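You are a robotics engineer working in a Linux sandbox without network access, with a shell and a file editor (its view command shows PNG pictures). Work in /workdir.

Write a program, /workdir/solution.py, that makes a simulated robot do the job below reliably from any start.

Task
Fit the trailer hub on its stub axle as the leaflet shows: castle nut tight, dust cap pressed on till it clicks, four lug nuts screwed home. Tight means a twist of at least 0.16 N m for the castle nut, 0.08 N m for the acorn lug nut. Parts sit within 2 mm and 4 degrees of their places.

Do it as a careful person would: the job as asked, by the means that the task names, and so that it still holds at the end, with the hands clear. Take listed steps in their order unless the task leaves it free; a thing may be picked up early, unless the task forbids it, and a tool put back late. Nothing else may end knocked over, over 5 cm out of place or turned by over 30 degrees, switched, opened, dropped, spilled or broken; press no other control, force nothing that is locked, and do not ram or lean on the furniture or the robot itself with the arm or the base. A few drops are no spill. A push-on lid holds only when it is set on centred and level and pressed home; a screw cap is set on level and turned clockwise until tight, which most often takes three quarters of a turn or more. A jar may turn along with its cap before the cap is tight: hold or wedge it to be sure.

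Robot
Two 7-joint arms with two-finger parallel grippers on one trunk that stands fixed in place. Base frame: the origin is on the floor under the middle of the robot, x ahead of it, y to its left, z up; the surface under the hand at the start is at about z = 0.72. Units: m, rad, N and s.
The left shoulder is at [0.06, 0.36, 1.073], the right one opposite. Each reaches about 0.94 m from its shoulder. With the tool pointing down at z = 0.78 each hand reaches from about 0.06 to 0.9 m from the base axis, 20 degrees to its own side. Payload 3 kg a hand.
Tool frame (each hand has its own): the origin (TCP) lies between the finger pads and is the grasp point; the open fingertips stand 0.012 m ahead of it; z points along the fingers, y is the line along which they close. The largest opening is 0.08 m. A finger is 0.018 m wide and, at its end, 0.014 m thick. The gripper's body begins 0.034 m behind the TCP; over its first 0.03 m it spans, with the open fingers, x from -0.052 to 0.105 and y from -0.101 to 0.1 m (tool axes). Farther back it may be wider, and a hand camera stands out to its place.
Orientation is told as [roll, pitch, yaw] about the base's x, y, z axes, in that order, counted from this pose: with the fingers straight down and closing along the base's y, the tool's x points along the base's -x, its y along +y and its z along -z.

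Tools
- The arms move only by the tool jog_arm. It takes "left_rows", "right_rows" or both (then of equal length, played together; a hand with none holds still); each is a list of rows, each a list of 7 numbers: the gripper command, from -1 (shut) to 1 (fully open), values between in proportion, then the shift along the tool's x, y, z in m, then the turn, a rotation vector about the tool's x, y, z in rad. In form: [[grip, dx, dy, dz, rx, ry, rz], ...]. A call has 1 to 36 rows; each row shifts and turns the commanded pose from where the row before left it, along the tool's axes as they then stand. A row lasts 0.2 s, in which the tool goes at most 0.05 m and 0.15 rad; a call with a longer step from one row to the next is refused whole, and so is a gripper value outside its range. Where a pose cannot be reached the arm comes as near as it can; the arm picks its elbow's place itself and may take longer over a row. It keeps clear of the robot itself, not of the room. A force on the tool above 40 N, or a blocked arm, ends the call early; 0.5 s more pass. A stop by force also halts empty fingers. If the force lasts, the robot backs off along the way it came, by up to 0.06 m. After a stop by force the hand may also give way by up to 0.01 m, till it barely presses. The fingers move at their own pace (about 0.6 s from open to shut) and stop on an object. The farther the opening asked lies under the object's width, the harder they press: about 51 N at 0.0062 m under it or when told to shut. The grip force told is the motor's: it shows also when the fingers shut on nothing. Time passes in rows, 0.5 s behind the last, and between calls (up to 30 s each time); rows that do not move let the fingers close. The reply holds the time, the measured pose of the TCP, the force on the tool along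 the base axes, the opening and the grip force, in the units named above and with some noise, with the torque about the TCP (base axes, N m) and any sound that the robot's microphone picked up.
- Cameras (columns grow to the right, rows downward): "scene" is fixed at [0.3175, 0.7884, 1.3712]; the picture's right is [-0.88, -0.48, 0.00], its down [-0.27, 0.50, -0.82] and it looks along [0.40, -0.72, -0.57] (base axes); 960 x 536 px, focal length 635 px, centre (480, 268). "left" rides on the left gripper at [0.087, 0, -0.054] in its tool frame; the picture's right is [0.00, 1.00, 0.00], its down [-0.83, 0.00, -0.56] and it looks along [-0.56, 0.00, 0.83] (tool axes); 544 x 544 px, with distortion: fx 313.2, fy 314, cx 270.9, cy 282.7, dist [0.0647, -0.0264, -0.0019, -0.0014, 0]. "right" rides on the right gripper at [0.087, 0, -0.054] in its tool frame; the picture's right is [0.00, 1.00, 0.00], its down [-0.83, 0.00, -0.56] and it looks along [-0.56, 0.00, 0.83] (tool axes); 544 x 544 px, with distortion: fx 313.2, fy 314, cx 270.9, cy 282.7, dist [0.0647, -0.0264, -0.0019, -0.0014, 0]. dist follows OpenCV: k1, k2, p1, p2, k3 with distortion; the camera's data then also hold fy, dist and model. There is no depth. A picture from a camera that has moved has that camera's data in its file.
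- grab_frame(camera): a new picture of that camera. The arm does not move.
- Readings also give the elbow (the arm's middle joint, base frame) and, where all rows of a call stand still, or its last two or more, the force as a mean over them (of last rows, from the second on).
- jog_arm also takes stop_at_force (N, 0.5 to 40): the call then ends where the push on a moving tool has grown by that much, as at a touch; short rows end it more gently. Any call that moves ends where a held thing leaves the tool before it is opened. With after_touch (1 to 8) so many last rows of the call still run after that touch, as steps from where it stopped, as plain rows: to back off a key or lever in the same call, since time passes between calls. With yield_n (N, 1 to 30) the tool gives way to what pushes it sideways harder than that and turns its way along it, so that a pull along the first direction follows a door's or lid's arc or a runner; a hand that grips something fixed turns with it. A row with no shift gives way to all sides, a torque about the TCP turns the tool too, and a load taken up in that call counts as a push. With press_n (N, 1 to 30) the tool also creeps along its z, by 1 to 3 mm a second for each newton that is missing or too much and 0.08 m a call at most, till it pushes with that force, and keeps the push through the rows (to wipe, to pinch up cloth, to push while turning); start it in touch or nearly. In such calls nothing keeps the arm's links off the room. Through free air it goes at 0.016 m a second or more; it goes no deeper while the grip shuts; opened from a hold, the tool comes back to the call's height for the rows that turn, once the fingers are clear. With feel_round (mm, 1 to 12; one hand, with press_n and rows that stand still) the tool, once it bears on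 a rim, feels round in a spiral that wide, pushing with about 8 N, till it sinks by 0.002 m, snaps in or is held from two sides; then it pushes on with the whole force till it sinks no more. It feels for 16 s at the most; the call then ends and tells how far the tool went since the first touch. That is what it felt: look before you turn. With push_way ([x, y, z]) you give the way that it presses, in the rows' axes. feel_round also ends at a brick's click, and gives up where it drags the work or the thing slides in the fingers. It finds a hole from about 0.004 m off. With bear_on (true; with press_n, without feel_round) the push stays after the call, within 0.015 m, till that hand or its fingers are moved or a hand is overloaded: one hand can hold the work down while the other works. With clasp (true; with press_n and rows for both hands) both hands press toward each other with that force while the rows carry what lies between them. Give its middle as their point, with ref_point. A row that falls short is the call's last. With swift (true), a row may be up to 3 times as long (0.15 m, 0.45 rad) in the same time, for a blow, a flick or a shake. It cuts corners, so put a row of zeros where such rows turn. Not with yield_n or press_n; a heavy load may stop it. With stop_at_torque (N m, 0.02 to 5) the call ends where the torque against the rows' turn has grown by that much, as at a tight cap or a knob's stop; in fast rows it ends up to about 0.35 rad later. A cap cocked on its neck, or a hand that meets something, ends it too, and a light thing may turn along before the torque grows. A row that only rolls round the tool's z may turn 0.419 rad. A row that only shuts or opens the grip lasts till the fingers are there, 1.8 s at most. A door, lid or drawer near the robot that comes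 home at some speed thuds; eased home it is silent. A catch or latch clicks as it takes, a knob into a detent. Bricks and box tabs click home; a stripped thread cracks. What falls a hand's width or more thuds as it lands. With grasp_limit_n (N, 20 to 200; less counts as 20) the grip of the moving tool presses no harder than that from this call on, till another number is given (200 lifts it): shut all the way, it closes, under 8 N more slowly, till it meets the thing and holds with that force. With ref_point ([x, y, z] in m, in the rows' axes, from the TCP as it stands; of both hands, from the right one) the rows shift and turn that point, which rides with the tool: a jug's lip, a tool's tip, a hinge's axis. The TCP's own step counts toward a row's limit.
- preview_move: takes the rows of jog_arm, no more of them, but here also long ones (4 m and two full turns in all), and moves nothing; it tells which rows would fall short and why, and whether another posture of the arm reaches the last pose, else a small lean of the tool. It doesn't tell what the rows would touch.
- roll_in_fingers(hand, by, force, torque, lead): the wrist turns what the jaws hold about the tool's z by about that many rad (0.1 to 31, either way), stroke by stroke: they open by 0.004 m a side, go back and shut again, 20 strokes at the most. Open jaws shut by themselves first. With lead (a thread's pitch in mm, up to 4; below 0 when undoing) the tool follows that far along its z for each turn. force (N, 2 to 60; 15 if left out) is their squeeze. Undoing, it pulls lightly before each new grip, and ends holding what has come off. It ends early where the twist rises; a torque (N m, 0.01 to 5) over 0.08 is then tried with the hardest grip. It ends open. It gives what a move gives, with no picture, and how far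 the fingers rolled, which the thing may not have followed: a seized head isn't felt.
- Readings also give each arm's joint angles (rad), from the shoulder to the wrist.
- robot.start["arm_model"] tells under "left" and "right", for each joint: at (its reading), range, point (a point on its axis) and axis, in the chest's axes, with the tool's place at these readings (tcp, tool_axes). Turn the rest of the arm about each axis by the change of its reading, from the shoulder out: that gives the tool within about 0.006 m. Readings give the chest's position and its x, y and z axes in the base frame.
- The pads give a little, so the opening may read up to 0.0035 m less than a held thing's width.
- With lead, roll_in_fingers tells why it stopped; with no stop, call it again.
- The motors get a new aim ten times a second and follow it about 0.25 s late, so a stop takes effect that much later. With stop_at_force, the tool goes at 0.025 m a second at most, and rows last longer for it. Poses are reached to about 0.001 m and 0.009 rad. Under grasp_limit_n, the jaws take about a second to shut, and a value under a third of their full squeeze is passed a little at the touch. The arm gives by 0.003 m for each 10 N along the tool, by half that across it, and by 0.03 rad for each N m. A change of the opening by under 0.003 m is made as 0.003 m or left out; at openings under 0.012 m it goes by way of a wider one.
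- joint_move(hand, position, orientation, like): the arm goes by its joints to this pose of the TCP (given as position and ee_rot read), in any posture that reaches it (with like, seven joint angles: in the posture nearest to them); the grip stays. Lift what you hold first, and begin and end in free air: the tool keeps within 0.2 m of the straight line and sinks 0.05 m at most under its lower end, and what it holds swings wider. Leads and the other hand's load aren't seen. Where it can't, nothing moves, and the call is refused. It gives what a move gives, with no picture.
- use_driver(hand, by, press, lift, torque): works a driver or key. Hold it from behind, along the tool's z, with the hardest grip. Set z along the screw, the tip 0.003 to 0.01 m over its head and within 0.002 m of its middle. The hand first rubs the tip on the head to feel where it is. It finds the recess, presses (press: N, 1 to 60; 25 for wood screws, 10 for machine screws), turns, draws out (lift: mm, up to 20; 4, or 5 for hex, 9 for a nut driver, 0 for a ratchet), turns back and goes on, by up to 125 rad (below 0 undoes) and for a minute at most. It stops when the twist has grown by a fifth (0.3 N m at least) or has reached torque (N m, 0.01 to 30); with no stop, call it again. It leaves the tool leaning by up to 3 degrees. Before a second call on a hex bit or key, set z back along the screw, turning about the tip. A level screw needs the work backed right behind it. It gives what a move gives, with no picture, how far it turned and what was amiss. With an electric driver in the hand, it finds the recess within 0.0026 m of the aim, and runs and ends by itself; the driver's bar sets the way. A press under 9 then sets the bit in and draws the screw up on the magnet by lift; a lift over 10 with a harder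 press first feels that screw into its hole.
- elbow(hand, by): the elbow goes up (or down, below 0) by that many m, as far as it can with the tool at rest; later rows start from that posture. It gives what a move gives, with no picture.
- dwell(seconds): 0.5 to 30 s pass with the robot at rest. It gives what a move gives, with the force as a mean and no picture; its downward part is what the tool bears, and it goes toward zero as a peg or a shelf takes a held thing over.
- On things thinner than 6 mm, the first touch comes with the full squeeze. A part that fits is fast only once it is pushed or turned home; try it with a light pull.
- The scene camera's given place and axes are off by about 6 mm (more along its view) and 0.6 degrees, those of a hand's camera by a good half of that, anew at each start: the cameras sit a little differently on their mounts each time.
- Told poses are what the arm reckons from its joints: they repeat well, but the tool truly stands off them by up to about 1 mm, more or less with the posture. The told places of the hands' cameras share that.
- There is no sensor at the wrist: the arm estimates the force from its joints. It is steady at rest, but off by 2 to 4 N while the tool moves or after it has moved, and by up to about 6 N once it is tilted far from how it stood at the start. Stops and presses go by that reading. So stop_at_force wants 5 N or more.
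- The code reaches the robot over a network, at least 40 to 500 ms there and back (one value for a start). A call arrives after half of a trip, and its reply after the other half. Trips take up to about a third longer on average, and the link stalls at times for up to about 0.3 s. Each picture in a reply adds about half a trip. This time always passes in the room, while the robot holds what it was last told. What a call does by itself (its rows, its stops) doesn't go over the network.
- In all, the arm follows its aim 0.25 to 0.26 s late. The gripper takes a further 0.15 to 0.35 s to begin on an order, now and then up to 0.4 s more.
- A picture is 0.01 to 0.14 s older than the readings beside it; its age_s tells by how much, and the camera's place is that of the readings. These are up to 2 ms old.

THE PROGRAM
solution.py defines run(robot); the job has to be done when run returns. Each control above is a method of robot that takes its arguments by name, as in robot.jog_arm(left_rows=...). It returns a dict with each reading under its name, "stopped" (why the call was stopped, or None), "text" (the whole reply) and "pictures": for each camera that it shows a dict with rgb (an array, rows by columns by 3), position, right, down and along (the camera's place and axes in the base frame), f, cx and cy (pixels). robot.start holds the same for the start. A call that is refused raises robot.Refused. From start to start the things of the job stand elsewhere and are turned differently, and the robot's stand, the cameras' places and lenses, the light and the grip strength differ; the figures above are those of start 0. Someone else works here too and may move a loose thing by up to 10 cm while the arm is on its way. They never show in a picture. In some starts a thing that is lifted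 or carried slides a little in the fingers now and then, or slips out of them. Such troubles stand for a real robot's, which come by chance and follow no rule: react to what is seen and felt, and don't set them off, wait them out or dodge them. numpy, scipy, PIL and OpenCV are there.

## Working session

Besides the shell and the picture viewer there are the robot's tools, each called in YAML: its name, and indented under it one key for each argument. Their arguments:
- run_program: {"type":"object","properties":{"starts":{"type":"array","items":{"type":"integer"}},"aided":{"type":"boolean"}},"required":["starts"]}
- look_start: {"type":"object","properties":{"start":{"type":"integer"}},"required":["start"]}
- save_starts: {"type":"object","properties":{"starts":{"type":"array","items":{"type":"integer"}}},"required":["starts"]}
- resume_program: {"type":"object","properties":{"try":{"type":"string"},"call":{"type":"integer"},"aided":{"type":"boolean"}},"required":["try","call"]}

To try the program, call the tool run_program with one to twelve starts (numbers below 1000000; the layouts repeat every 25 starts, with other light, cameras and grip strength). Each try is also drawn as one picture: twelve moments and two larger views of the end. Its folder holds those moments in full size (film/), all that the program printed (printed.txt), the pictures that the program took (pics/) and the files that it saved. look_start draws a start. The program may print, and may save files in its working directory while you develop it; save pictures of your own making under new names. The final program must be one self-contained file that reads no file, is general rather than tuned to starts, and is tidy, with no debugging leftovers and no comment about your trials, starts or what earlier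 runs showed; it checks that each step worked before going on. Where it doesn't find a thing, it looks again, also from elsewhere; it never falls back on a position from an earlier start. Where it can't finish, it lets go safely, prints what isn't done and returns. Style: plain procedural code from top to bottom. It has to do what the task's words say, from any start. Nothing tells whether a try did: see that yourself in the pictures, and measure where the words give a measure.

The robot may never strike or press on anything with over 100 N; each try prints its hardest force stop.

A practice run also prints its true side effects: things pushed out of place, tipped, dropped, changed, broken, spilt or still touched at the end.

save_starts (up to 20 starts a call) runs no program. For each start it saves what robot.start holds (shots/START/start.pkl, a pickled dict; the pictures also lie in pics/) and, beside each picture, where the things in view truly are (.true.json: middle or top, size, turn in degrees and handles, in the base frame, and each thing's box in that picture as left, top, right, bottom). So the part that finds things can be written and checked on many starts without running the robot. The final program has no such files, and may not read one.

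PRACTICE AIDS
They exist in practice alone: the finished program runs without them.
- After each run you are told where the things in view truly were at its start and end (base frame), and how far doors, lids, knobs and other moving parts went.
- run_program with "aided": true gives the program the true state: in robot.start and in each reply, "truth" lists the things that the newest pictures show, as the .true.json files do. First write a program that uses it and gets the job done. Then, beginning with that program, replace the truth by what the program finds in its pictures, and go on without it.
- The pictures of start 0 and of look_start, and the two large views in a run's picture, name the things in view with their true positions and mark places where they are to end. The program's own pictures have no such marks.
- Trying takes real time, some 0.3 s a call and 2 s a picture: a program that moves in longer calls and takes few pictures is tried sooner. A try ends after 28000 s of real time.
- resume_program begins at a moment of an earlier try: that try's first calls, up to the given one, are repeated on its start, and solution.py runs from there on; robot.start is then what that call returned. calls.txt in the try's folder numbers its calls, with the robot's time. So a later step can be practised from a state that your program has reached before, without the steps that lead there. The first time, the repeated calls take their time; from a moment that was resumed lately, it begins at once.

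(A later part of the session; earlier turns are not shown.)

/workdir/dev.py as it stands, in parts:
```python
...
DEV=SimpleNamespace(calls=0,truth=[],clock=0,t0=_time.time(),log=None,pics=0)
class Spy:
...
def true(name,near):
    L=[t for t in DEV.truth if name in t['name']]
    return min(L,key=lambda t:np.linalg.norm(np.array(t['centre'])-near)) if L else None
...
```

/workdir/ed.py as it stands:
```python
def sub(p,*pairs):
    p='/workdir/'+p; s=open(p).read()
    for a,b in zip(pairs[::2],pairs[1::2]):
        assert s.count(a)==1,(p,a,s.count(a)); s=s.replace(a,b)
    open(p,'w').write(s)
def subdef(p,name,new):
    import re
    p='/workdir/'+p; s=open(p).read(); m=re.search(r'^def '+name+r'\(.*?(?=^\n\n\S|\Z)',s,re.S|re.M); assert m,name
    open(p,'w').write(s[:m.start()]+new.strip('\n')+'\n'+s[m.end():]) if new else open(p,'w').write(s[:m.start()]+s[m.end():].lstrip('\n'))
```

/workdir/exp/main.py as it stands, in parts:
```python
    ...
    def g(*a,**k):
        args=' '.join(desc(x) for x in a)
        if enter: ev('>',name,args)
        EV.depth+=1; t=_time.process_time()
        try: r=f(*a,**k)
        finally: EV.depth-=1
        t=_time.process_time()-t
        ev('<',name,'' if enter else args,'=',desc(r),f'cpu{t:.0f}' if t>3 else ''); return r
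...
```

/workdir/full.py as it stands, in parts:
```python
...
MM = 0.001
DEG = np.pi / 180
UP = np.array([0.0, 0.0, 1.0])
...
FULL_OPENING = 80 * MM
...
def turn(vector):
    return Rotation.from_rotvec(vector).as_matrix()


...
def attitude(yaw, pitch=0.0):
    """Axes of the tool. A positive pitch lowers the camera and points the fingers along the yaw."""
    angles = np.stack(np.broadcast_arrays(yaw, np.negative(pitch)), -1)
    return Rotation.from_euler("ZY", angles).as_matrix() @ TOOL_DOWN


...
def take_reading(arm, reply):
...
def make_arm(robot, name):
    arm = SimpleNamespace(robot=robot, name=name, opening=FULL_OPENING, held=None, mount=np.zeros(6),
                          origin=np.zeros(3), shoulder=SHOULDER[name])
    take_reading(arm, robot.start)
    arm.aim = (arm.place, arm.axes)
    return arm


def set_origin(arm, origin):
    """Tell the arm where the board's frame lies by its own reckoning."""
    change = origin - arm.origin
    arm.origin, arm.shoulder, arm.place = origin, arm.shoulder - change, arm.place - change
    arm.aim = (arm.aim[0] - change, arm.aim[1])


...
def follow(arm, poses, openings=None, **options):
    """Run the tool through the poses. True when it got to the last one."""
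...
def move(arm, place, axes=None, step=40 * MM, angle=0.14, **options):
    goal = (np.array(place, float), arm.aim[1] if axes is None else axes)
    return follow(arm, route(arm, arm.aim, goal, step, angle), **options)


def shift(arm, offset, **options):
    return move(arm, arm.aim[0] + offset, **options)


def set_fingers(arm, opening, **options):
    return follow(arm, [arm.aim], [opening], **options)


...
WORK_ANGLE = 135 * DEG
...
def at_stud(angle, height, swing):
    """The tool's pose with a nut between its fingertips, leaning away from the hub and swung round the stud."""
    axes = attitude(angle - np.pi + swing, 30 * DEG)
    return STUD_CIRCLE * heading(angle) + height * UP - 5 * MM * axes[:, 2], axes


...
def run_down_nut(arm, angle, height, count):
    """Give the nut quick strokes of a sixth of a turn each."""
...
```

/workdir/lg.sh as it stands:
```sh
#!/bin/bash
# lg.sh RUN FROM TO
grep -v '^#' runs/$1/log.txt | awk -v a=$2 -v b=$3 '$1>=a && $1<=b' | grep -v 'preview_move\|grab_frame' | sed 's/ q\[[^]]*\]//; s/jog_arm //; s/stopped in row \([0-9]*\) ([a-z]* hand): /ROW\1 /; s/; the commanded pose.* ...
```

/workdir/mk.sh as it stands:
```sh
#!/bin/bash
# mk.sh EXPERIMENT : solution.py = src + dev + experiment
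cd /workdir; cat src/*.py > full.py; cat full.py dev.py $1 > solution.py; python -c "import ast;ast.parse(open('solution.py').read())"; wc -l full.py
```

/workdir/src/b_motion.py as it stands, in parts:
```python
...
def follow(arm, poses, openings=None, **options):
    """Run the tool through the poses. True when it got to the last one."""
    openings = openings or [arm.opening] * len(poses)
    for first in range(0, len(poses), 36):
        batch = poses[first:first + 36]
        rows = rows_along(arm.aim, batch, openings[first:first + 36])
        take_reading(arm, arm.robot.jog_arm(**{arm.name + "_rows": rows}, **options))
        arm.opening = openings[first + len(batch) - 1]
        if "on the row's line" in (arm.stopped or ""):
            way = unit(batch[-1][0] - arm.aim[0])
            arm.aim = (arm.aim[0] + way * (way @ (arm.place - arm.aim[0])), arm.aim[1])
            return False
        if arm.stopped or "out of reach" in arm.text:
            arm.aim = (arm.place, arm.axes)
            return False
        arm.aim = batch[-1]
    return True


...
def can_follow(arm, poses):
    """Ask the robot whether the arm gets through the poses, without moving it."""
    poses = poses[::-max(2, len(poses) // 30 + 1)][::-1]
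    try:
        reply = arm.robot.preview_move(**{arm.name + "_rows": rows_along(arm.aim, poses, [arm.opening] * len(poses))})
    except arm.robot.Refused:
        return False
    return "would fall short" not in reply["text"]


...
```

```bash
cd /workdir; for r in runs/01[4-8]_start*; do n=$(basename $r); [ -f $r/ev.txt ] || continue; grep '> pick_up  L seal' $r/ev.txt | awk '{print $1}' | while read c; do echo -n "$n: "; ./lg.sh $n $c $((c+8)) 250 | grep -A1 "lim': 20" | sed 's/F\[.*T\[[^]]*\]//; s/ r\[[^]]*\]//; s/the held thing left the tool/LEFT/' | awk '{printf "%s | ", $0}' | cut -c1-200; echo -n "    "; awk -v c=$c '$1>c' $r/ev.txt | grep -m1 'see_held seal' | sed 's/.*see_held seal //; s/sh .*w4/w4/' ; done; done | grep -v '^$'
```

```text
016_start1: 95 172.9 l n=1 {'lim': 20} p[0.6604,0.1881,0.7459]  w0.0492 g17.0   | 96 174.2 l n=5  p[0.6602,0.1877,0.7654]  w0.0457 g0.7 ROW3 LEFT | 
    True was (-0.9,-0.0,2.9) up-0 fit (-7.7,-0.8,12.1) up-4 w45.7  TRUE d(-2.7,5.9,6.5) y-90 t2
016_start13: 115 179.3 l n=1 {'lim': 20} p[0.6611,0.2859,0.7463]  w0.049 g17.8   | 116 180.2 l n=5  p[0.6606,0.2856,0.7643]  w0.0453 g0.5 ROW3 LEFT | 
    True was (0.2,-0.0,3.3) up0 fit (-6.6,0.2,12.3) up-3 w45.3  TRUE d(-5.1,3.4,6.0) y-89 t2
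016_start7: 95 129.1 l n=1 {'lim': 20} p[0.6602,0.2842,0.7461]  w0.049 g17.7   | 96 130.0 l n=5  p[0.6595,0.2842,0.7663]  w0.0452 g0.5 ROW3 LEFT | 
    True was (0.9,0.0,3.1) up0 fit (-5.8,1.1,11.8) up-4 w45.2  TRUE d(-2.6,6.1,5.4) y-90 t1
017_start1: 95 170.7 l n=1 {'lim': 20} p[0.6602,0.1885,0.7462]  w0.0493 g17.1   | 96 172.5 l n=5  p[0.66,0.1885,0.7866]  w0.0458 g1.1   | 
    True was (-1.1,-0.0,3.2) up-0 fit (-1.4,0.2,8.0) up2 w45.7  TRUE in hand (-1.5,0.3,6.1) t1
017_start13: 115 178.4 l n=1 {'lim': 20} p[0.6614,0.2856,0.7461]  w0.049 g17.5   | 116 179.3 l n=5  p[0.6612,0.2857,0.7643]  w0.0456 g0.6 ROW3 LEFT | 
    True was (0.8,-0.0,3.1) up-0 fit (0.8,-0.2,7.0) up2 w45.6  TRUE in hand (0.5,0.3,5.3) t3
017_start5: 95 148.2 l n=1 {'lim': 20} p[0.6593,0.3352,0.7462]  w0.0479 g19.1   | 96 149.2 l n=5  p[0.6593,0.3353,0.7633]  w0.0443 g0.1 ROW3 LEFT | 
    True was (-0.6,0.0,3.2) up-0 fit (-1.2,0.9,6.4) up2 w44.3  TRUE in hand (-0.8,0.7,5.3) t2
017_start7: 95 136.1 l n=1 {'lim': 20} p[0.6614,0.2847,0.7459]  w0.049 g20.9   | 96 137.0 l n=5  p[0.6612,0.2848,0.7649]  w0.0445 g1.0 ROW3 LEFT | 
    True was (0.9,-0.0,2.9) up0 fit (-1.8,0.4,8.2) up1 w44.5  TRUE in hand (1.4,0.5,5.9) t2
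018_start1: 147 259.3 l n=1 {'lim': 20} p[0.6589,0.1866,0.7458]  w0.0489 g16.8   | 148 260.5 l n=5  p[0.6589,0.1861,0.7641]  w0.0453 g0.8 ROW3 LEFT | 
    True was (-0.4,0.0,2.8) up0 fit (-1.2,-0.2,5.6) up2 w45.3  TRUE in hand (0.2,0.4,5.1) t1
018_start11: 101 189.7 l n=1 {'lim': 20} p[0.6588,0.1846,0.7455]  w0.0484 g19.5   | 102 190.9 l n=5  p[0.6594,0.1852,0.7635]  w0.0447 g0.7 ROW3 LEFT | 
    True was (-0.5,0.0,2.5) up0 fit (-0.8,0.1,6.2) up3 w44.7  TRUE in hand (0.1,0.6,5.5) t2
018_start13: 132 199.1 l n=1 {'lim': 20} p[0.66,0.2852,0.7458]  w0.048 g13.5   | 133 200.0 l n=5  p[0.6601,0.2846,0.764]  w0.0456 g1.6 ROW3 LEFT | 
    True was (-0.2,0.0,2.8) up-0 fit (0.3,0.5,5.2) up2 w45.6  TRUE in hand (-0.9,0.3,6.0) t0
018_start22: 101 191.5 l n=1 {'lim': 20} p[0.7091,0.3353,0.7452]  w0.0494 g15.5   | 102 193.1 l n=5  p[0.7101,0.3343,0.7799]  w0.043 g1.4 ROW5 LEFT | 
    False was (-0.6,0.0,2.2) up0 fit (-1.2,-0.0,1.1) up28 w43.0  TRUE in hand (0.6,-0.2,36.9) t0
018_start22: 133 239.1 l n=1 {'lim': 20} p[0.7092,0.3352,0.7461]  w0.049 g17.5   | 134 240.7 l n=5  p[0.7096,0.3352,0.78]  w0.0451 g0.2 ROW5 LEFT | 
    False was (-0.5,0.0,3.1) up0 fit (-1.8,0.1,1.9) up29 w45.1  TRUE in hand (-0.5,-0.2,37.0) t0
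018_start22: 165 286.4 l n=1 {'lim': 20} p[0.7096,0.3349,0.746]  w0.049 g17.1   | 166 288.0 l n=5  p[0.7087,0.3348,0.7781]  w0.0362 g4.0 ROW5 LEFT | 
    False was (0.2,-0.0,3.0) up0 fit (-5.8,0.2,2.2) up4 sh 0.04 0.03 0.03 0.04 0.02 0.02 sc-59 w36.2  TRUE in hand (-0.7,-0.8,32.1) t7
018_start22: 197 334.1 l n=1 {'lim': 20} p[0.7088,0.3349,0.7472]  w0.0492 g15.7   | 198 335.7 l n=5  p[0.7092,0.3352,0.7799]  w0.0456 g0.0 ROW5 LEFT | 
    False was (-0.1,0.0,4.2) up0 fit (-2.8,-0.3,10.6) up12 w45.6  TRUE in hand (-0.5,0.2,36.9) t0
018_start22: 229 379.5 l n=1 {'lim': 20} p[0.7088,0.3348,0.7457]  w0.048 g17.2   | 230 380.7 l n=5  p[0.7089,0.3343,0.7636]  w0.0451 g0.5 ROW3 LEFT | 
    True was (-0.6,0.0,2.7) up-0 fit (0.3,0.0,6.0) up2 w45.1  TRUE in hand (-1.0,-0.2,5.6) t3
018_start3: 114 197.1 l n=1 {'lim': 20} p[0.7097,0.2848,0.7454]  w0.049 g17.5   | 115 198.2 l n=5  p[0.7099,0.2848,0.7637]  w0.0452 g0.9 ROW3 LEFT | 
    True was (-0.4,-0.0,2.4) up0 fit (-1.1,-0.3,5.7) up2 w45.2  TRUE in hand (-0.2,-0.4,5.7) t0
018_start5: 169 270.4 l n=1 {'lim': 20} p[0.6607,0.3363,0.7454]  w0.0479 g19.5   | 170 271.4 l n=5  p[0.6609,0.3362,0.7625]  w0.0443 g1.0 ROW3 LEFT | 
    True was (-0.3,-0.0,2.4) up0 fit (-0.2,0.7,6.9) up3 w44.3  TRUE in hand (0.6,-0.3,6.5) t2
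018_start7: 101 146.5 l n=1 {'lim': 20} p[0.66,0.2859,0.746]  w0.0486 g15.8   | 102 147.4 l n=5  p[0.6603,0.2857,0.764]  w0.0452 g1.5 ROW3 LEFT | 
    True was (-0.9,-0.0,3.0) up-0 fit (-1.4,0.3,5.1) up2 w45.2  TRUE in hand (-0.8,0.1,5.0) t0
018_start9: 101 168.9 l n=1 {'lim': 20} p[0.6603,0.1851,0.7462]  w0.0481 g15.1   | 102 169.9 l n=5  p[0.6607,0.1852,0.764]  w0.0455 g1.8 ROW3 LEFT | 
    True was (0.2,-0.0,3.2) up-0 fit (2.2,0.1,4.9) up3 w45.5  TRUE in hand (0.7,0.3,6.0) t0
```

```bash
cd /workdir; cat > exp/e30.py <<'EOF'
def run(robot):
    robot=Spy(robot); arm=make_arm(robot,'left'); arm.opening=0.066
    p0=np.array([0.7094,0.3351,0.7458]); yaw=-1.0
    def rep(tag):
        robot.grab_frame(camera='left'); t=true('seal',arm.place)
        d=(np.array(t['centre'])-arm.place)@arm.axes*1000
        print(tag,'z%.1f'%((arm.place[2]-p0[2])*1000),'w%.1f'%(arm.width*1000),'g',DEV.last['left_grip_force'],'seal z',t['centre'][2],'inhand',d.round(1),'t',t['tilt'],'LEFT' if arm.stopped else '')
    for name,opening,twist,step in (('slow',45.5,0,2),('twist',45.5,50,1),('twist',45.5,-50,1),('light',48.5,0,2),('light',49.5,0,2),('asnow',45.5,0,8),('twist',45.5,50,1),('twist42',42,50,1)):
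        set_fingers(arm,0.066); move(arm,p0,attitude(yaw),step=0.008)
        set_fingers(arm,opening*MM,grasp_limit_n=20); rep(name+' grip')
        if twist:
            follow(arm,[(p0+UP*MM*k,attitude(yaw+twist*DEG*k/7)) for k in range(1,8)]); rep('   up')
        elif step<8:
            for k in range(3): shift(arm,4*MM*UP,step=step*MM); rep('   up')
        for k in range(2):
            if np.linalg.norm(arm.place-p0)<0.035: move(arm,p0+0.04*UP,step=0.008); rep('   top')
        if true('seal',arm.place)['centre'][2]>0.76:
            move(arm,p0+0.014*UP,attitude(yaw),step=0.008); move(arm,p0+0.014*UP,attitude(yaw),step=0.008)
        set_fingers(arm,0.066)
EOF
./mk.sh exp/e30.py
```

```text
1490 full.py
```

resume_program:
  try: "018_start22"
  call: 100
  aided: true

```text
start 22: the program ran to its end; ended at 314 s after 96 calls; force stops 0; side effects: none; picture: runs/019_start22/film.png
truly, at the start (base frame, m): grease seal middle [0.71, 0.335, 0.743], turned -90.0 degrees; taper bearing middle [0.71, 0.415, 0.747], turned -90.0 degrees; taper bearing middle [0.71, 0.005, 0.747], turned -90.0 degrees; alloy trailer hub middle [0.688, 0.51, 0.77], turned -8.0 degrees; spindle washer middle [0.71, -0.075, 0.741], turned -90.0 degrees; castle nut middle [0.863, -0.113, 0.739], turned 40.0 degrees; dust cap middle [0.648, -0.126, 0.75], turned 91.0 degrees; acorn lug nut middle [0.761, -0.071, 0.742], turned -23.0 degrees; acorn lug nut middle [0.749, -0.212, 0.731], turned 110.0 degrees; acorn lug nut middle [0.667, -0.061, 0.742], turned 103.0 degrees; acorn lug nut middle [0.817, -0.058, 0.742], turned -76.0 degrees
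truly, at the end (base frame, m): grease seal middle [0.714, 0.328, 0.744], turned -73.0 degrees; taper bearing middle [0.71, 0.415, 0.747], turned -90.0 degrees; taper bearing middle [0.71, 0.005, 0.747], turned -90.0 degrees; spindle washer middle [0.71, -0.075, 0.741], turned -90.0 degrees; castle nut middle [0.863, -0.113, 0.739], turned 40.0 degrees; dust cap middle [0.648, -0.126, 0.75], turned 91.0 degrees; acorn lug nut middle [0.761, -0.071, 0.742], turned -23.0 degrees; acorn lug nut middle [0.749, -0.212, 0.731], turned 110.0 degrees; acorn lug nut middle [0.667, -0.061, 0.742], turned 103.0 degrees; acorn lug nut middle [0.817, -0.058, 0.742], turned -76.0 degrees; stub axle middle [0.815, 0.17, 0.795], turned -90.0 degrees; trailer hub board middle [0.805, 0.17, 0.734], turned -90.0 degrees; trailer hub leaflet middle [1.13, 0.222, 0.853], turned -89.0 degrees
slow grip z0.3 w49.2 g 16.7 seal z 0.744 inhand [ 0.  -0.4  2.1] t 1 
   up z3.7 w49.2 g 24.2 seal z 0.745 inhand [-0.6 -0.   4.5] t 2 
   up z8.0 w36.7 g 6.1 seal z 0.747 inhand [ 0.5 -0.3  6.8] t 4 LEFT
   up z11.5 w44.6 g 0.2 seal z 0.748 inhand [0.1 0.1 9.3] t 6 LEFT
   top z39.6 w44.9 g 0.9 seal z 0.776 inhand [-0.3  0.1  9.4] t 6 
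twist grip z-0.6 w49.2 g 16.2 seal z 0.743 inhand [ 0.4 -0.5  2.2] t 0 
   up z5.4 w44.6 g 1.3 seal z 0.747 inhand [-1.6 -0.7  4.2] t 3 LEFT
   top z39.4 w44.6 g 1.5 seal z 0.781 inhand [-0.7  0.   4.2] t 3 
twist grip z0.2 w49.2 g 16.9 seal z 0.743 inhand [-0.9 -1.   3. ] t 0 
   up z5.6 w44.6 g 2.2 seal z 0.746 inhand [ 0.1 -0.6  5.4] t 5 LEFT
   top z39.6 w44.4 g 1.1 seal z 0.778 inhand [ 0.3 -0.1  7.4] t 3 
light grip z0.4 w49.2 g 4.7 seal z 0.744 inhand [-0.2  0.1  2.2] t 1 
   up z4.1 w49.0 g 2.2 seal z 0.745 inhand [ 0.4 -0.1  4.9] t 2 LEFT
   up z7.1 w48.5 g 0.8 seal z 0.746 inhand [-0.   0.2  6.9] t 3 LEFT
   up z11.1 w48.5 g 1.0 seal z 0.747 inhand [0.1 0.1 9.9] t 4 LEFT
   top z39.5 w48.5 g 0.0 seal z 0.743 inhand [ 0.3  0.2 42.3] t 0 
light grip z-0.2 w49.9 g 0.0 seal z 0.743 inhand [ 0.1 -0.1  2.6] t 0 
   up z3.5 w49.9 g 0.0 seal z 0.743 inhand [0.1 0.3 6.3] t 0 
   up z6.9 w49.9 g 0.4 seal z 0.743 inhand [0.2 0.1 9.7] t 0 
   up z11.0 w49.9 g 0.0 seal z 0.743 inhand [ 0.2  0.4 13.8] t 0 
   top z39.1 w49.9 g 0.0 seal z 0.743 inhand [ 0.6  0.2 41.9] t 0 
asnow grip z-0.8 w49.0 g 17.3 seal z 0.743 inhand [-0.2  0.1  2. ] t 0 
   top z23.6 w44.4 g 1.1 seal z 0.763 inhand [-0.6 -0.4  6.4] t 3 LEFT
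   top z39.5 w44.6 g 1.4 seal z 0.779 inhand [ 0.1 -0.7  6.3] t 3 
twist grip z0.1 w48.7 g 17.0 seal z 0.743 inhand [-0.5 -0.2  2.9] t 1 
   up z5.7 w39.4 g 19.5 seal z 0.744 inhand [-13.9  -0.3   7.6] t 22 LEFT
   top z22.4 w45.4 g 0.0 seal z 0.744 inhand [-11.4  -0.1  24.2] t 22 LEFT
   top z39.9 w45.4 g 0.1 seal z 0.744 inhand [-10.9  -0.5  41.7] t 22 
twist42 grip z2.7 w47.8 g 16.6 seal z 0.745 inhand [-5.9  0.2  3.5] t 19 
   up z7.0 w43.9 g 58.8 seal z 0.747 inhand [-6.8 -0.5  5.8] t 16 LEFT
   top z37.2 w41.0 g 1.2 seal z 0.772 inhand [-5.9  0.1 11. ] t 16 LEFT
```

```bash
cd /workdir; cat > exp/e30.py <<'EOF'
def run(robot):
    robot=Spy(robot); arm=make_arm(robot,'left'); arm.opening=0.066
    p0=np.array([0.7094,0.3351,0.7458]); yaw=-0.6
    def rep(tag):
        robot.grab_frame(camera='left'); t=true('seal',arm.place)
        d=(np.array(t['centre'])-arm.place)@arm.axes*1000
        print(tag,'z%.1f'%((arm.place[2]-p0[2])*1000),'w%.1f'%(arm.width*1000),'g',DEV.last['left_grip_force'],'hand',d.round(1),'t',t['tilt'],'LEFT' if arm.stopped else '',end=' | '); return t
    for opening,twist,rows in [(47,60,8),(46,60,8),(47,0,1),(45.5,0,1),(47,90,12),(46,90,12),(47.5,60,8),(45,60,8),(47,40,5),(46,40,5)]*2:
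        set_fingers(arm,0.066); move(arm,p0,attitude(yaw),step=0.008)
        set_fingers(arm,opening*MM,grasp_limit_n=200); t=rep(f'\n{opening} {twist}')
        if t['tilt']>4: break
        if twist:
            follow(arm,[(p0+UP*MM*7*max(k-1,0)/(rows-1),attitude(yaw-twist*DEG*k/rows)) for k in range(1,rows+1)]); rep('up')
        for k in range(2):
            if np.linalg.norm(arm.place-p0)<0.035: move(arm,p0+0.04*UP,step=0.008)
        t=rep('top')
        if t['centre'][2]>0.76:
            off=np.array(t['centre'])-arm.place
            for k in range(2): move(arm,np.array([0.71,0.335,0.751])-off,step=0.008)
        set_fingers(arm,0.066)
EOF
./mk.sh exp/e30.py
```

```text
1490 full.py
```

resume_program:
  try: "018_start22"
  call: 100
  aided: true

```text
start 22: the program ran to its end; ended at 334 s after 116 calls; force stops 0; side effects: axle seal is still touched; picture: runs/020_start22/film.png
truly, at the start (base frame, m): grease seal middle [0.71, 0.335, 0.743], turned -90.0 degrees; taper bearing middle [0.71, 0.415, 0.747], turned -90.0 degrees; taper bearing middle [0.71, 0.005, 0.747], turned -90.0 degrees; alloy trailer hub middle [0.688, 0.51, 0.77], turned -8.0 degrees; spindle washer middle [0.71, -0.075, 0.741], turned -90.0 degrees; castle nut middle [0.863, -0.113, 0.739], turned 40.0 degrees; dust cap middle [0.648, -0.126, 0.75], turned 91.0 degrees; acorn lug nut middle [0.761, -0.071, 0.742], turned -23.0 degrees; acorn lug nut middle [0.749, -0.212, 0.731], turned 110.0 degrees; acorn lug nut middle [0.667, -0.061, 0.742], turned 103.0 degrees; acorn lug nut middle [0.817, -0.058, 0.742], turned -76.0 degrees
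truly, at the end (base frame, m): grease seal middle [0.713, 0.333, 0.746], turned -16.0 degrees; taper bearing middle [0.71, 0.415, 0.747], turned -90.0 degrees; taper bearing middle [0.71, 0.005, 0.747], turned -90.0 degrees; spindle washer middle [0.71, -0.075, 0.741], turned -90.0 degrees; castle nut middle [0.863, -0.113, 0.739], turned 40.0 degrees; dust cap middle [0.648, -0.126, 0.75], turned 91.0 degrees; acorn lug nut middle [0.761, -0.071, 0.742], turned -23.0 degrees; acorn lug nut middle [0.749, -0.212, 0.731], turned 110.0 degrees; acorn lug nut middle [0.667, -0.061, 0.742], turned 103.0 degrees; acorn lug nut middle [0.817, -0.058, 0.742], turned -76.0 degrees; trailer hub board middle [0.805, 0.17, 0.734], turned -90.0 degrees; stub axle middle [0.815, 0.17, 0.795], turned -90.0 degrees; trailer hub leaflet middle [1.13, 0.222, 0.853], turned -89.0 degrees

47 60 z-0.1 w49.2 g 16.6 hand [-0.7 -0.4  2.7] t 0  | up z3.4 w47.5 g 6.5 hand [-0.6 -0.4  4.2] t 2 LEFT | top z40.0 w46.3 g 0.5 hand [-0.2 -0.3  6.8] t 3  | 
46 60 z0.1 w49.0 g 27.9 hand [-0.6 -0.8  2.9] t 0  | up z2.9 w45.1 g 4.4 hand [-0.6 -0.1  3.7] t 0 LEFT | top z39.4 w44.4 g 0.9 hand [-0.3 -0.8  6.2] t 1  | 
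47 0 z-0.4 w49.2 g 16.6 hand [-1.3  0.2  2.4] t 0  | top z38.8 w46.6 g 0.7 hand [-1.4 -0.9  4.6] t 1  | 
45.5 0 z-0.1 w49.0 g 28.1 hand [-0.6 -0.9  2.7] t 0  | top z39.4 w44.2 g 1.5 hand [-0.8  0.2  3.2] t 2  | 
47 90 z-0.6 w49.2 g 17.3 hand [-0.3 -0.4  2.2] t 0  | up z1.9 w48.2 g 11.6 hand [ 0.8 -0.6  2.7] t 1 LEFT | top z39.6 w46.3 g 0.6 hand [-0.1 -0.1  4.4] t 2  | 
46 90 z-0.3 w48.7 g 27.1 hand [-0.6  0.3  2.5] t 0  | up z3.4 w45.4 g 9.2 hand [-0.7  0.2  4.2] t 1 LEFT | top z39.5 w45.1 g 1.1 hand [-0.7  0.1  6.3] t 2  | 
47.5 60 z0.0 w49.2 g 12.4 hand [-0.7 -0.1  1.8] t 1  | up z4.2 w47.5 g 2.2 hand [0.6 0.1 4. ] t 4 LEFT | top z39.8 w47.3 g 0.4 hand [ 0.2 -0.   5.6] t 6  | 
45 60 z0.1 w48.7 g 32.6 hand [-1.4 -0.1  2.9] t 0  | up z7.6 w35.8 g 4.2 hand [-1.8 -0.8  7.4] t 8 LEFT | top z39.5 w44.2 g 0.2 hand [-0.9  0.2 42.3] t 0  | 
47 40 z-0.4 w48.0 g 12.0 hand [-0.9 -0.1  2.4] t 0  | up z3.7 w46.3 g 1.5 hand [-0.9 -0.4  4.5] t 3 LEFT | top z39.3 w46.3 g 1.2 hand [-0.3 -0.3  8.1] t 3  | 
46 40 z0.2 w48.0 g 16.6 hand [0.6 0.2 3. ] t 1  | up z5.5 w45.1 g 1.0 hand [-0.5 -0.2  4.3] t 4 LEFT | top z40.3 w45.1 g 0.7 hand [-0.1 -0.4  7.1] t 5  | 
47 60 z0.5 w48.5 g 11.8 hand [-3.5 -0.   0.3] t 10  |
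```

```bash
cd /workdir; cat > exp/e30.py <<'EOF'
def run(robot):
    robot=Spy(robot); arm=make_arm(robot,'left'); arm.opening=0.066
    c=np.array(true('seal',arm.place)['centre']); p0=c+[0,0,0.003]; yaw=-0.6
    move(arm,p0+0.1*UP,attitude(yaw))
    def rep():
        robot.grab_frame(camera='left'); t=true('seal',arm.place)
        return t,(np.array(t['centre'])-arm.place)@arm.axes*1000
    out={}
    for opening,step in [(47,8),(47,20),(46,20),(47,40),(48,20),(46,40)]*3:
        set_fingers(arm,0.066); move(arm,p0,attitude(yaw),step=0.015)
        set_fingers(arm,opening*MM,grasp_limit_n=200); t,d0=rep(); g=DEV.last['left_grip_force']
        if t['tilt']>4: print('tilted'); break
        move(arm,p0+0.04*UP,step=step*MM+1e-5); w=arm.width; s=arm.stopped
        if s: move(arm,p0+0.04*UP,step=step*MM+1e-5)
        t,d=rep()
        out.setdefault((opening,step),[]).append('g%.0f w%.0f %+.1f t%d%s'%(g,w*1000,d[2]-d0[2],t['tilt'],'L' if s else ''))
        if t['centre'][2]>0.76:
            off=np.array(t['centre'])-arm.place
            for k in range(2): move(arm,c+0.009*UP-off,step=0.015)
        set_fingers(arm,0.066)
    for k,v in out.items(): print(k,' | '.join(v))
EOF
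./mk.sh exp/e30.py
```

```text
1490 full.py
```

run_program:
  starts: [22,1,5,9]
  aided: true

```text
start 22: the program ran to its end; ended at 196 s after 175 calls; force stops 0; side effects: none; picture: runs/021_start22/film.png
truly, at the start (base frame, m): grease seal middle [0.71, 0.335, 0.743], turned -90.0 degrees; taper bearing middle [0.71, 0.415, 0.747], turned -90.0 degrees; taper bearing middle [0.71, 0.005, 0.747], turned -90.0 degrees; alloy trailer hub middle [0.688, 0.51, 0.77], turned -8.0 degrees; spindle washer middle [0.71, -0.075, 0.741], turned -90.0 degrees; castle nut middle [0.863, -0.113, 0.739], turned 40.0 degrees; dust cap middle [0.648, -0.126, 0.75], turned 91.0 degrees; acorn lug nut middle [0.761, -0.071, 0.742], turned -23.0 degrees; acorn lug nut middle [0.749, -0.212, 0.731], turned 110.0 degrees; acorn lug nut middle [0.667, -0.061, 0.742], turned 103.0 degrees; acorn lug nut middle [0.817, -0.058, 0.742], turned -76.0 degrees
truly, at the end (base frame, m): grease seal middle [0.711, 0.335, 0.743], turned -91.0 degrees; taper bearing middle [0.71, 0.415, 0.747], turned -90.0 degrees; taper bearing middle [0.71, 0.005, 0.747], turned -90.0 degrees; spindle washer middle [0.71, -0.075, 0.741], turned -90.0 degrees; castle nut middle [0.863, -0.113, 0.739], turned 40.0 degrees; dust cap middle [0.648, -0.126, 0.75], turned 91.0 degrees; acorn lug nut middle [0.761, -0.071, 0.742], turned -23.0 degrees; acorn lug nut middle [0.749, -0.212, 0.731], turned 110.0 degrees; acorn lug nut middle [0.667, -0.061, 0.742], turned 103.0 degrees; acorn lug nut middle [0.817, -0.058, 0.742], turned -76.0 degrees; trailer hub board middle [0.805, 0.17, 0.734], turned -90.0 degrees; stub axle middle [0.815, 0.17, 0.795], turned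 -90.0 degrees; trailer hub leaflet middle [1.13, 0.222, 0.853], turned -89.0 degrees
(47, 8) g17 w47 +6.5 t0L | g16 w47 +7.2 t0L | g16 w46 +3.0 t2L
(47, 20) g16 w47 +4.1 t0L | g16 w46 +5.3 t0L | g16 w47 +5.4 t0L
(46, 20) g27 w44 +4.9 t0L | g27 w44 +5.5 t0L | g27 w44 +3.6 t0L
(47, 40) g16 w47 +5.3 t1L | g17 w46 +4.6 t1L | g16 w46 +5.7 t0L
(48, 20) g16 w58 +40.4 t0L | g22 w58 +40.4 t0L | g12 w47 +7.9 t0L
(46, 40) g28 w44 +39.6 t0L | g27 w44 +3.9 t0L | g28 w44 +2.9 t1L

start 1: the program ran to its end; ended at 110 s after 98 calls; force stops 0; side effects: axle seal is still touched; picture: runs/021_start1/film.png
truly, at the start (base frame, m): grease seal middle [0.66, 0.185, 0.743], turned -90.0 degrees; taper bearing middle [0.66, 0.265, 0.747], turned -90.0 degrees; taper bearing middle [0.66, -0.145, 0.747], turned -90.0 degrees; alloy trailer hub middle [0.855, 0.219, 0.77], turned 17.0 degrees; spindle washer middle [0.66, -0.225, 0.741], turned -90.0 degrees; castle nut middle [0.578, -0.348, 0.734], turned -49.0 degrees; dust cap middle [0.785, -0.283, 0.75], turned -105.0 degrees; acorn lug nut middle [0.56, 0.018, 0.73], turned -164.0 degrees; acorn lug nut middle [0.609, -0.21, 0.742], turned -30.0 degrees; acorn lug nut middle [0.592, -0.121, 0.742], turned 0.0 degrees; acorn lug nut middle [0.898, -0.229, 0.742], turned 91.0 degrees
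truly, at the end (base frame, m): grease seal middle [0.66, 0.184, 0.745], turned -85.0 degrees; taper bearing middle [0.66, 0.265, 0.747], turned -90.0 degrees; taper bearing middle [0.66, -0.145, 0.747], turned -90.0 degrees; alloy trailer hub middle [0.855, 0.219, 0.77], turned 17.0 degrees; spindle washer middle [0.66, -0.225, 0.741], turned -90.0 degrees; castle nut middle [0.578, -0.349, 0.734], turned -50.0 degrees; dust cap middle [0.785, -0.283, 0.75], turned -105.0 degrees; acorn lug nut middle [0.56, 0.018, 0.73], turned -164.0 degrees; acorn lug nut middle [0.609, -0.21, 0.742], turned -30.0 degrees; acorn lug nut middle [0.592, -0.121, 0.742], turned 0.0 degrees; acorn lug nut middle [0.898, -0.229, 0.742], turned 91.0 degrees; trailer hub board middle [0.755, 0.02, 0.734], turned -90.0 degrees; stub axle middle [0.765, 0.02, 0.795], turned -90.0 degrees
tilted
(47, 8) g10 w47 +2.8 t2L | g10 w47 +4.1 t3L
(47, 20) g10 w47 +5.2 t3 | g10 w47 +3.5 t2L
(46, 20) g14 w46 +5.0 t0 | g13 w46 +3.7 t1
(47, 40) g9 w47 +39.8 t0L | g8 w47 +38.4 t6L
(48, 20) g8 w48 +3.3 t2L
(46, 40) g15 w46 +5.3 t2L

start 5: the program ran to its end; ended at 162 s after 181 calls; force stops 0; side effects: none; picture: runs/021_start5/film.png
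truly, at the start (base frame, m): grease seal middle [0.66, 0.335, 0.743], turned -90.0 degrees; taper bearing middle [0.66, 0.415, 0.747], turned -90.0 degrees; taper bearing middle [0.66, 0.005, 0.747], turned -90.0 degrees; alloy trailer hub middle [0.787, 0.359, 0.77], turned -48.0 degrees; spindle washer middle [0.66, -0.075, 0.741], turned -90.0 degrees; castle nut middle [0.895, -0.093, 0.739], turned 89.0 degrees; dust cap middle [0.601, 0.107, 0.75], turned 30.0 degrees; acorn lug nut middle [0.715, -0.116, 0.742], turned 1.0 degrees; acorn lug nut middle [0.685, -0.171, 0.742], turned 146.0 degrees; acorn lug nut middle [0.87, 0.014, 0.742], turned -131.0 degrees; acorn lug nut middle [0.604, -0.12, 0.742], turned -161.0 degrees
truly, at the end (base frame, m): grease seal middle [0.659, 0.336, 0.743], turned -88.0 degrees; taper bearing middle [0.66, 0.415, 0.747], turned -90.0 degrees; taper bearing middle [0.66, 0.005, 0.747], turned -90.0 degrees; alloy trailer hub middle [0.787, 0.359, 0.77], turned -48.0 degrees; spindle washer middle [0.66, -0.075, 0.741], turned -90.0 degrees; castle nut middle [0.895, -0.093, 0.739], turned 89.0 degrees; dust cap middle [0.601, 0.107, 0.75], turned 30.0 degrees; acorn lug nut middle [0.715, -0.116, 0.742], turned 1.0 degrees; acorn lug nut middle [0.685, -0.171, 0.742], turned 146.0 degrees; acorn lug nut middle [0.87, 0.014, 0.742], turned -131.0 degrees; acorn lug nut middle [0.604, -0.121, 0.742], turned -161.0 degrees; trailer hub board middle [0.755, 0.17, 0.734], turned -90.0 degrees; stub axle middle [0.765, 0.17, 0.795], turned -90.0 degrees
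(47, 8) g15 w46 +5.1 t4L | g15 w46 +5.1 t0L | g15 w46 +4.1 t1L
(47, 20) g15 w46 +3.9 t0L | g15 w46 +5.2 t0L | g15 w46 +5.3 t1L
(46, 20) g24 w45 +2.8 t1L | g25 w44 +4.2 t1L | g23 w45 +3.7 t0L
(47, 40) g15 w46 +5.2 t1L | g15 w46 +3.6 t1L | g15 w46 +2.8 t1L
(48, 20) g20 w47 +6.0 t1L | g10 w48 +5.4 t0L | g11 w47 +4.0 t1L
(46, 40) g24 w44 +3.7 t0L | g24 w44 +4.0 t0L | g25 w44 +3.7 t2L

start 9: the program ran to its end; ended at 161 s after 176 calls; force stops 0; side effects: none; picture: runs/021_start9/film.png
truly, at the start (base frame, m): grease seal middle [0.66, 0.185, 0.743], turned -90.0 degrees; taper bearing middle [0.66, 0.265, 0.747], turned -90.0 degrees; taper bearing middle [0.66, -0.145, 0.747], turned -90.0 degrees; alloy trailer hub middle [0.779, 0.177, 0.77], turned 84.0 degrees; spindle washer middle [0.66, -0.225, 0.741], turned -90.0 degrees; castle nut middle [0.598, -0.182, 0.739], turned -47.0 degrees; dust cap middle [0.606, -0.307, 0.75], turned -105.0 degrees; acorn lug nut middle [0.82, -0.117, 0.742], turned -101.0 degrees; acorn lug nut middle [0.71, -0.108, 0.742], turned -168.0 degrees; acorn lug nut middle [0.852, -0.314, 0.742], turned 31.0 degrees; acorn lug nut middle [0.858, -0.21, 0.742], turned -54.0 degrees; stub axle middle [0.765, 0.02, 0.795], turned -90.0 degrees
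truly, at the end (base frame, m): grease seal middle [0.66, 0.185, 0.743], turned -87.0 degrees; taper bearing middle [0.66, 0.265, 0.747], turned -90.0 degrees; taper bearing middle [0.66, -0.145, 0.747], turned -90.0 degrees; alloy trailer hub middle [0.779, 0.177, 0.77], turned 84.0 degrees; spindle washer middle [0.66, -0.225, 0.741], turned -90.0 degrees; castle nut middle [0.598, -0.182, 0.739], turned -47.0 degrees; dust cap middle [0.606, -0.307, 0.75], turned -105.0 degrees; acorn lug nut middle [0.82, -0.117, 0.742], turned -101.0 degrees; acorn lug nut middle [0.71, -0.108, 0.742], turned -168.0 degrees; acorn lug nut middle [0.852, -0.314, 0.742], turned 31.0 degrees; acorn lug nut middle [0.858, -0.21, 0.742], turned -54.0 degrees; trailer hub board middle [0.755, 0.02, 0.734], turned -90.0 degrees; stub axle middle [0.765, 0.02, 0.795], turned -90.0 degrees; trailer hub leaflet middle [1.081, 0.072, 0.853], turned -83.0 degrees
(47, 8) g12 w47 +4.2 t0L | g15 w47 +4.8 t0L | g10 w47 +39.0 t0L
(47, 20) g16 w47 +5.2 t0L | g14 w47 +4.1 t0L | g14 w47 +4.5 t0L
(46, 20) g20 w45 +1.4 t1L | g17 w46 +3.1 t0L | g16 w48 +5.7 t0L
(47, 40) g15 w46 +4.8 t6L | g12 w47 +5.0 t0L | g12 w47 +2.9 t0L
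(48, 20) g7 w48 +5.3 t0 | g8 w48 +3.3 t0 | g7 w48 +3.7 t0
(46, 40) g21 w46 +3.9 t0L | g20 w45 +4.1 t1L | g16 w46 +2.1 t1L
```

```bash
cd /workdir; cat > exp/e31.py <<'EOF'
def run(robot):
    robot=Spy(robot); arm=make_arm(robot,'left'); set_origin(arm,np.array([0.6,0.2,0.9]))
    def raw(rows,tag):
        p,a=arm.place,arm.axes; take_reading(arm,robot.jog_arm(left_rows=rows)); arm.aim=(arm.place,arm.axes)
        print(tag,((arm.place-p)@a*1000).round(2),Rotation.from_matrix(a.T@arm.axes).as_rotvec().round(4))
    for d in (0.00004,0.00006,0.00014,0.00016):
        for k in range(2): raw([[1,0,0,d,0,0,0]]*36,f'z {d*36000:.2f}')
    for d in (0.00004,0.0004,0.0006,0.0014):
        for k in range(2): raw([[1,0,0,0,0,0,d]]*36,f'rz {d*36:.4f}')
    for mode in ('plain','rounded'):
        if mode=='rounded':
            def rows2(start,poses,openings):
                rows=[]
                for (place,axes),opening in zip(poses,openings):
                    offset=(start[1].T@(place-start[0])).round(4); swing=Rotation.from_matrix(start[1].T@axes).as_rotvec().round(3)
                    rows.append([float(np.clip(2*opening/FULL_OPENING-1,-1,1)),*offset.tolist(),*swing.tolist()])
                    start=(start[0]+start[1]@offset,start[1]@turn(swing))
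                return rows
            globals()['rows_along']=rows2
        arm.aim=(arm.place,arm.axes); g=at_stud(WORK_ANGLE,0.085,30*DEG); move(arm,*g)
        for k in range(4):
            print(mode,((arm.place-g[0])*1000).round(1),Rotation.from_matrix(g[1].T@arm.axes).as_rotvec().round(4)); run_down_nut(arm,WORK_ANGLE,0.085,3)
        print(mode,((arm.place-g[0])*1000).round(1))
EOF
./mk.sh exp/e31.py
```

```text
1490 full.py
```

run_program:
  starts: [1]
  aided: true

```text
start 1: the program ran to its end; ended at 213 s after 26 calls; force stops 0; side effects: none; picture: runs/022_start1/film.png
truly, at the start (base frame, m): grease seal middle [0.66, 0.185, 0.743], turned -90.0 degrees; taper bearing middle [0.66, 0.265, 0.747], turned -90.0 degrees; taper bearing middle [0.66, -0.145, 0.747], turned -90.0 degrees; alloy trailer hub middle [0.855, 0.219, 0.77], turned 17.0 degrees; spindle washer middle [0.66, -0.225, 0.741], turned -90.0 degrees; castle nut middle [0.578, -0.348, 0.734], turned -49.0 degrees; dust cap middle [0.785, -0.283, 0.75], turned -105.0 degrees; acorn lug nut middle [0.56, 0.018, 0.73], turned -164.0 degrees; acorn lug nut middle [0.609, -0.21, 0.742], turned -30.0 degrees; acorn lug nut middle [0.592, -0.121, 0.742], turned 0.0 degrees; acorn lug nut middle [0.898, -0.229, 0.742], turned 91.0 degrees
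truly, at the end (base frame, m): grease seal middle [0.66, 0.185, 0.743], turned -90.0 degrees; taper bearing middle [0.66, 0.265, 0.747], turned -90.0 degrees; taper bearing middle [0.66, -0.145, 0.747], turned -90.0 degrees; alloy trailer hub middle [0.855, 0.219, 0.77], turned 17.0 degrees; spindle washer middle [0.66, -0.225, 0.741], turned -90.0 degrees; castle nut middle [0.578, -0.348, 0.734], turned -49.0 degrees; dust cap middle [0.785, -0.283, 0.75], turned -105.0 degrees; acorn lug nut middle [0.56, 0.018, 0.73], turned -164.0 degrees; acorn lug nut middle [0.609, -0.21, 0.742], turned -30.0 degrees; acorn lug nut middle [0.592, -0.121, 0.742], turned 0.0 degrees; acorn lug nut middle [0.898, -0.229, 0.742], turned 91.0 degrees; stub axle middle [0.765, 0.02, 0.795], turned -90.0 degrees; trailer hub board middle [0.755, 0.02, 0.734], turned -90.0 degrees
z 1.44 [0. 0. 0.] [0. 0. 0.]
z 1.44 [0. 0. 0.] [0. 0. 0.]
z 2.16 [-0.01  0.01  4.2 ] [0. 0. 0.]
z 2.16 [0.09 0.01 2.9 ] [0. 0. 0.]
z 5.04 [-0.11  0.01  3.9 ] [0. 0. 0.]
z 5.04 [0.19 0.01 3.  ] [0. 0. 0.]
z 5.76 [-0.01  0.01  7.3 ] [0. 0. 0.]
z 5.76 [ 0.09 -0.09  7.  ] [0. 0. 0.]
rz 0.0014 [0. 0. 0.] [0. 0. 0.]
rz 0.0014 [0. 0. 0.] [0. 0. 0.]
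rz 0.0144 [-0.   0.   0.4] [-0.     0.     0.008]
rz 0.0144 [0. 0. 0.] [-0.     0.     0.018]
rz 0.0216 [0. 0. 0.] [-0.001  0.     0.017]
rz 0.0216 [0. 0. 0.] [0.001 0.    0.018]
rz 0.0504 [-0.   0.   0.1] [-0.0001  0.0001  0.05  ]
rz 0.0504 [ 0.01  0.1  -0.  ] [-0.0001 -0.0009  0.052 ]
plain [ 0.3 -1.3 -0.4] [-0.0009  0.0036  0.0019]
plain [0.6 0.2 1.3] [-0.0029 -0.0004 -0.0016]
plain [0.2 0.7 1.8] [-0.0009 -0.0014 -0.005 ]
plain [ 0.1 -0.3  3.5] [-0.0019 -0.0004  0.0019]
plain [ 0.6 -0.1  5. ]
rounded [ 0.5 -0.6 -0.4] [ 0.0031 -0.0014  0.0002]
rounded [ 0.  -0.6  0.1] [0.0001 0.0016 0.0002]
rounded [ 0.2 -0.2 -0.5] [-0.0074 -0.0004  0.0028]
rounded [-0.2  0.3 -1.1] [-0.0029 -0.0004 -0.0016]
rounded [-0.2 -0.1 -0. ]
```

```bash
cd /workdir; python - <<'EOF'
from ed import *
subdef('src/b_motion.py','rows_along','''
def rows_along(pose, poses, openings):
    """Rows that lead from a pose through others, and where they end. The robot takes four decimals."""
    rows = []
    for (place, axes), opening in zip(poses, openings):
        offset = (pose[1].T @ (place - pose[0])).round(4)
        swing = Rotation.from_matrix(pose[1].T @ axes).as_rotvec().round(4)
        rows.append([float(np.clip(2 * opening / FULL_OPENING - 1, -1, 1)), *offset.tolist(), *swing.tolist()])
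        pose = (pose[0] + pose[1] @ offset, pose[1] @ turn(swing))
    return rows, pose
''')
sub('src/b_motion.py','        rows = rows_along(arm.aim, batch, openings[first:first + 36])','        rows, end = rows_along(arm.aim, batch, openings[first:first + 36])',
'        arm.aim = batch[-1]\n','        arm.aim = end\n',
'''    try:
        reply = arm.robot.preview_move(**{arm.name + "_rows": rows_along(arm.aim, poses, [arm.opening] * len(poses))})''','''    rows, _ = rows_along(arm.aim, poses, [arm.opening] * len(poses))
    try:
        reply = arm.robot.preview_move(**{arm.name + "_rows": rows})''')
EOF
grep -n "CHECKPOINT lugs" runs/018_start9/ev.txt; awk '/CHECKPOINT lugs/{f=1} f' runs/018_start9/ev.txt | grep -v "upright\|cannot" | head -60 | cut -c1-200
```

```text
231:437 715s CHECKPOINT lugs
437 715s CHECKPOINT lugs
446 724s < look_at_stud  = [2.3471 None] 
446 724s > fetch  lug nut
446 724s   > carry_out  plan[lug nut (-55.4,-127.5,9.7) R m=False c=1.36]
446 724s     > inspect  R lug nut(-55.4,-127.5,9.7) tilt90 dir102 TRUE d(0.4,-0.5,0.3) y-168 t90
457 741s       close lug nut fit[(-55.5,-127.6,11.0) tilt89 dir101 sh0.31 sc347] 3 views  TRUE d(0.5,-0.4,-1.0) y-168 t90
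457 741s     < inspect  = lug nut(-55.8,-127.3,9.7) tilt90 dir100 TRUE d(0.8,-0.7,0.3) y-168 t90 
457 741s   < carry_out  = False 
457 741s   > carry_out  plan[lug nut (-55.8,-127.3,9.7) R m=False c=1.39]
457 741s     > pick_up  R lug nut(-55.8,-127.3,9.7) tilt90 dir100 TRUE d(0.8,-0.7,0.3) y-168 t90 [grasp[(-55.8,-127.3,15.2) pitch-10 o40 c0.19] x6]
463 753s     < pick_up  = True 
463 753s     > set_down  R
468 763s     < set_down  = True 
468 763s   < carry_out  = False 
468 763s   > carry_out  plan[lug nut (-135.0,-70.0,11.5) L m=True c=0.37]
468 763s     > inspect  L lug nut(-135.0,-70.0,11.5) tilt90 dir160 TRUE d(1.0,0.0,-1.5) y-110 t90
479 783s       close lug nut fit[(-133.9,-69.6,10.0) tilt89 dir161 sh0.29 sc305] 3 views  TRUE d(-0.1,-0.4,-0.0) y-110 t90
479 783s     < inspect  = lug nut(-133.8,-69.6,9.7) tilt90 dir161 TRUE d(-0.2,-0.4,0.3) y-110 t90 
479 783s   < carry_out  = False 
479 783s   > carry_out  plan[lug nut (-133.8,-69.6,9.7) L m=True c=0.50]
479 783s     > pick_up  L lug nut(-133.8,-69.6,9.7) tilt90 dir161 TRUE d(-0.2,-0.4,0.3) y-110 t90 [grasp[(-133.8,-69.6,16.7) pitch-52 o40 c0.50] x6]
485 793s     < pick_up  = True 
485 793s   < carry_out  = True 
485 793s < fetch  = True cpu3
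485 793s > set_nut_on_stud  L 2.3471
486 799s     stop l (-43.5,40.2,141.5) goal (-40.7,41.4,105.4) F [ 1.5 -2.1 -1.2] w23.4 None 
486 799s   < bring_over  L (-35.6,36.2,105.5) -0.7945 = False 
486 799s < set_nut_on_stud  = False 
486 799s > recover  L
486 799s   > set_down  L
492 805s     stop l (-135.4,49.8,108.7) goal (-134.9,50.0,42.8) F [-2.1 -1.1 -1.7] w2.3 stopped in row 23 (left hand): the held thing left the tool; ['heard: thud']
492 805s   < set_down  = False 
494 808s   > search  (-135.4,49.8,108.7) []
665 840s     found lug nut(-61.5,72.9,18.6) tilt85 dir-3 TRUE d(-86.5,8.1,-8.6) y113 t90
665 840s     lacking [] 3 views
665 840s   < search  = None cpu3
665 840s < recover  = None cpu3
677 851s   stop l (-77.8,50.3,168.4) goal (-70.2,48.4,139.3) F [-1.9 -2.9 -1.8] w79.7 None 
784 851s < look_at_stud  = [None None] 
786 873s stop l (-79.5,51.7,185.5) goal (-77.8,50.3,250.0) F [-0.6 -3.3 -2.5] w79.7 None 
787 874s stop l (-100.4,88.7,196.5) goal (-315.4,480.2,318.0) F [-0.5 -2.  -0.6] w79.7 None 
```

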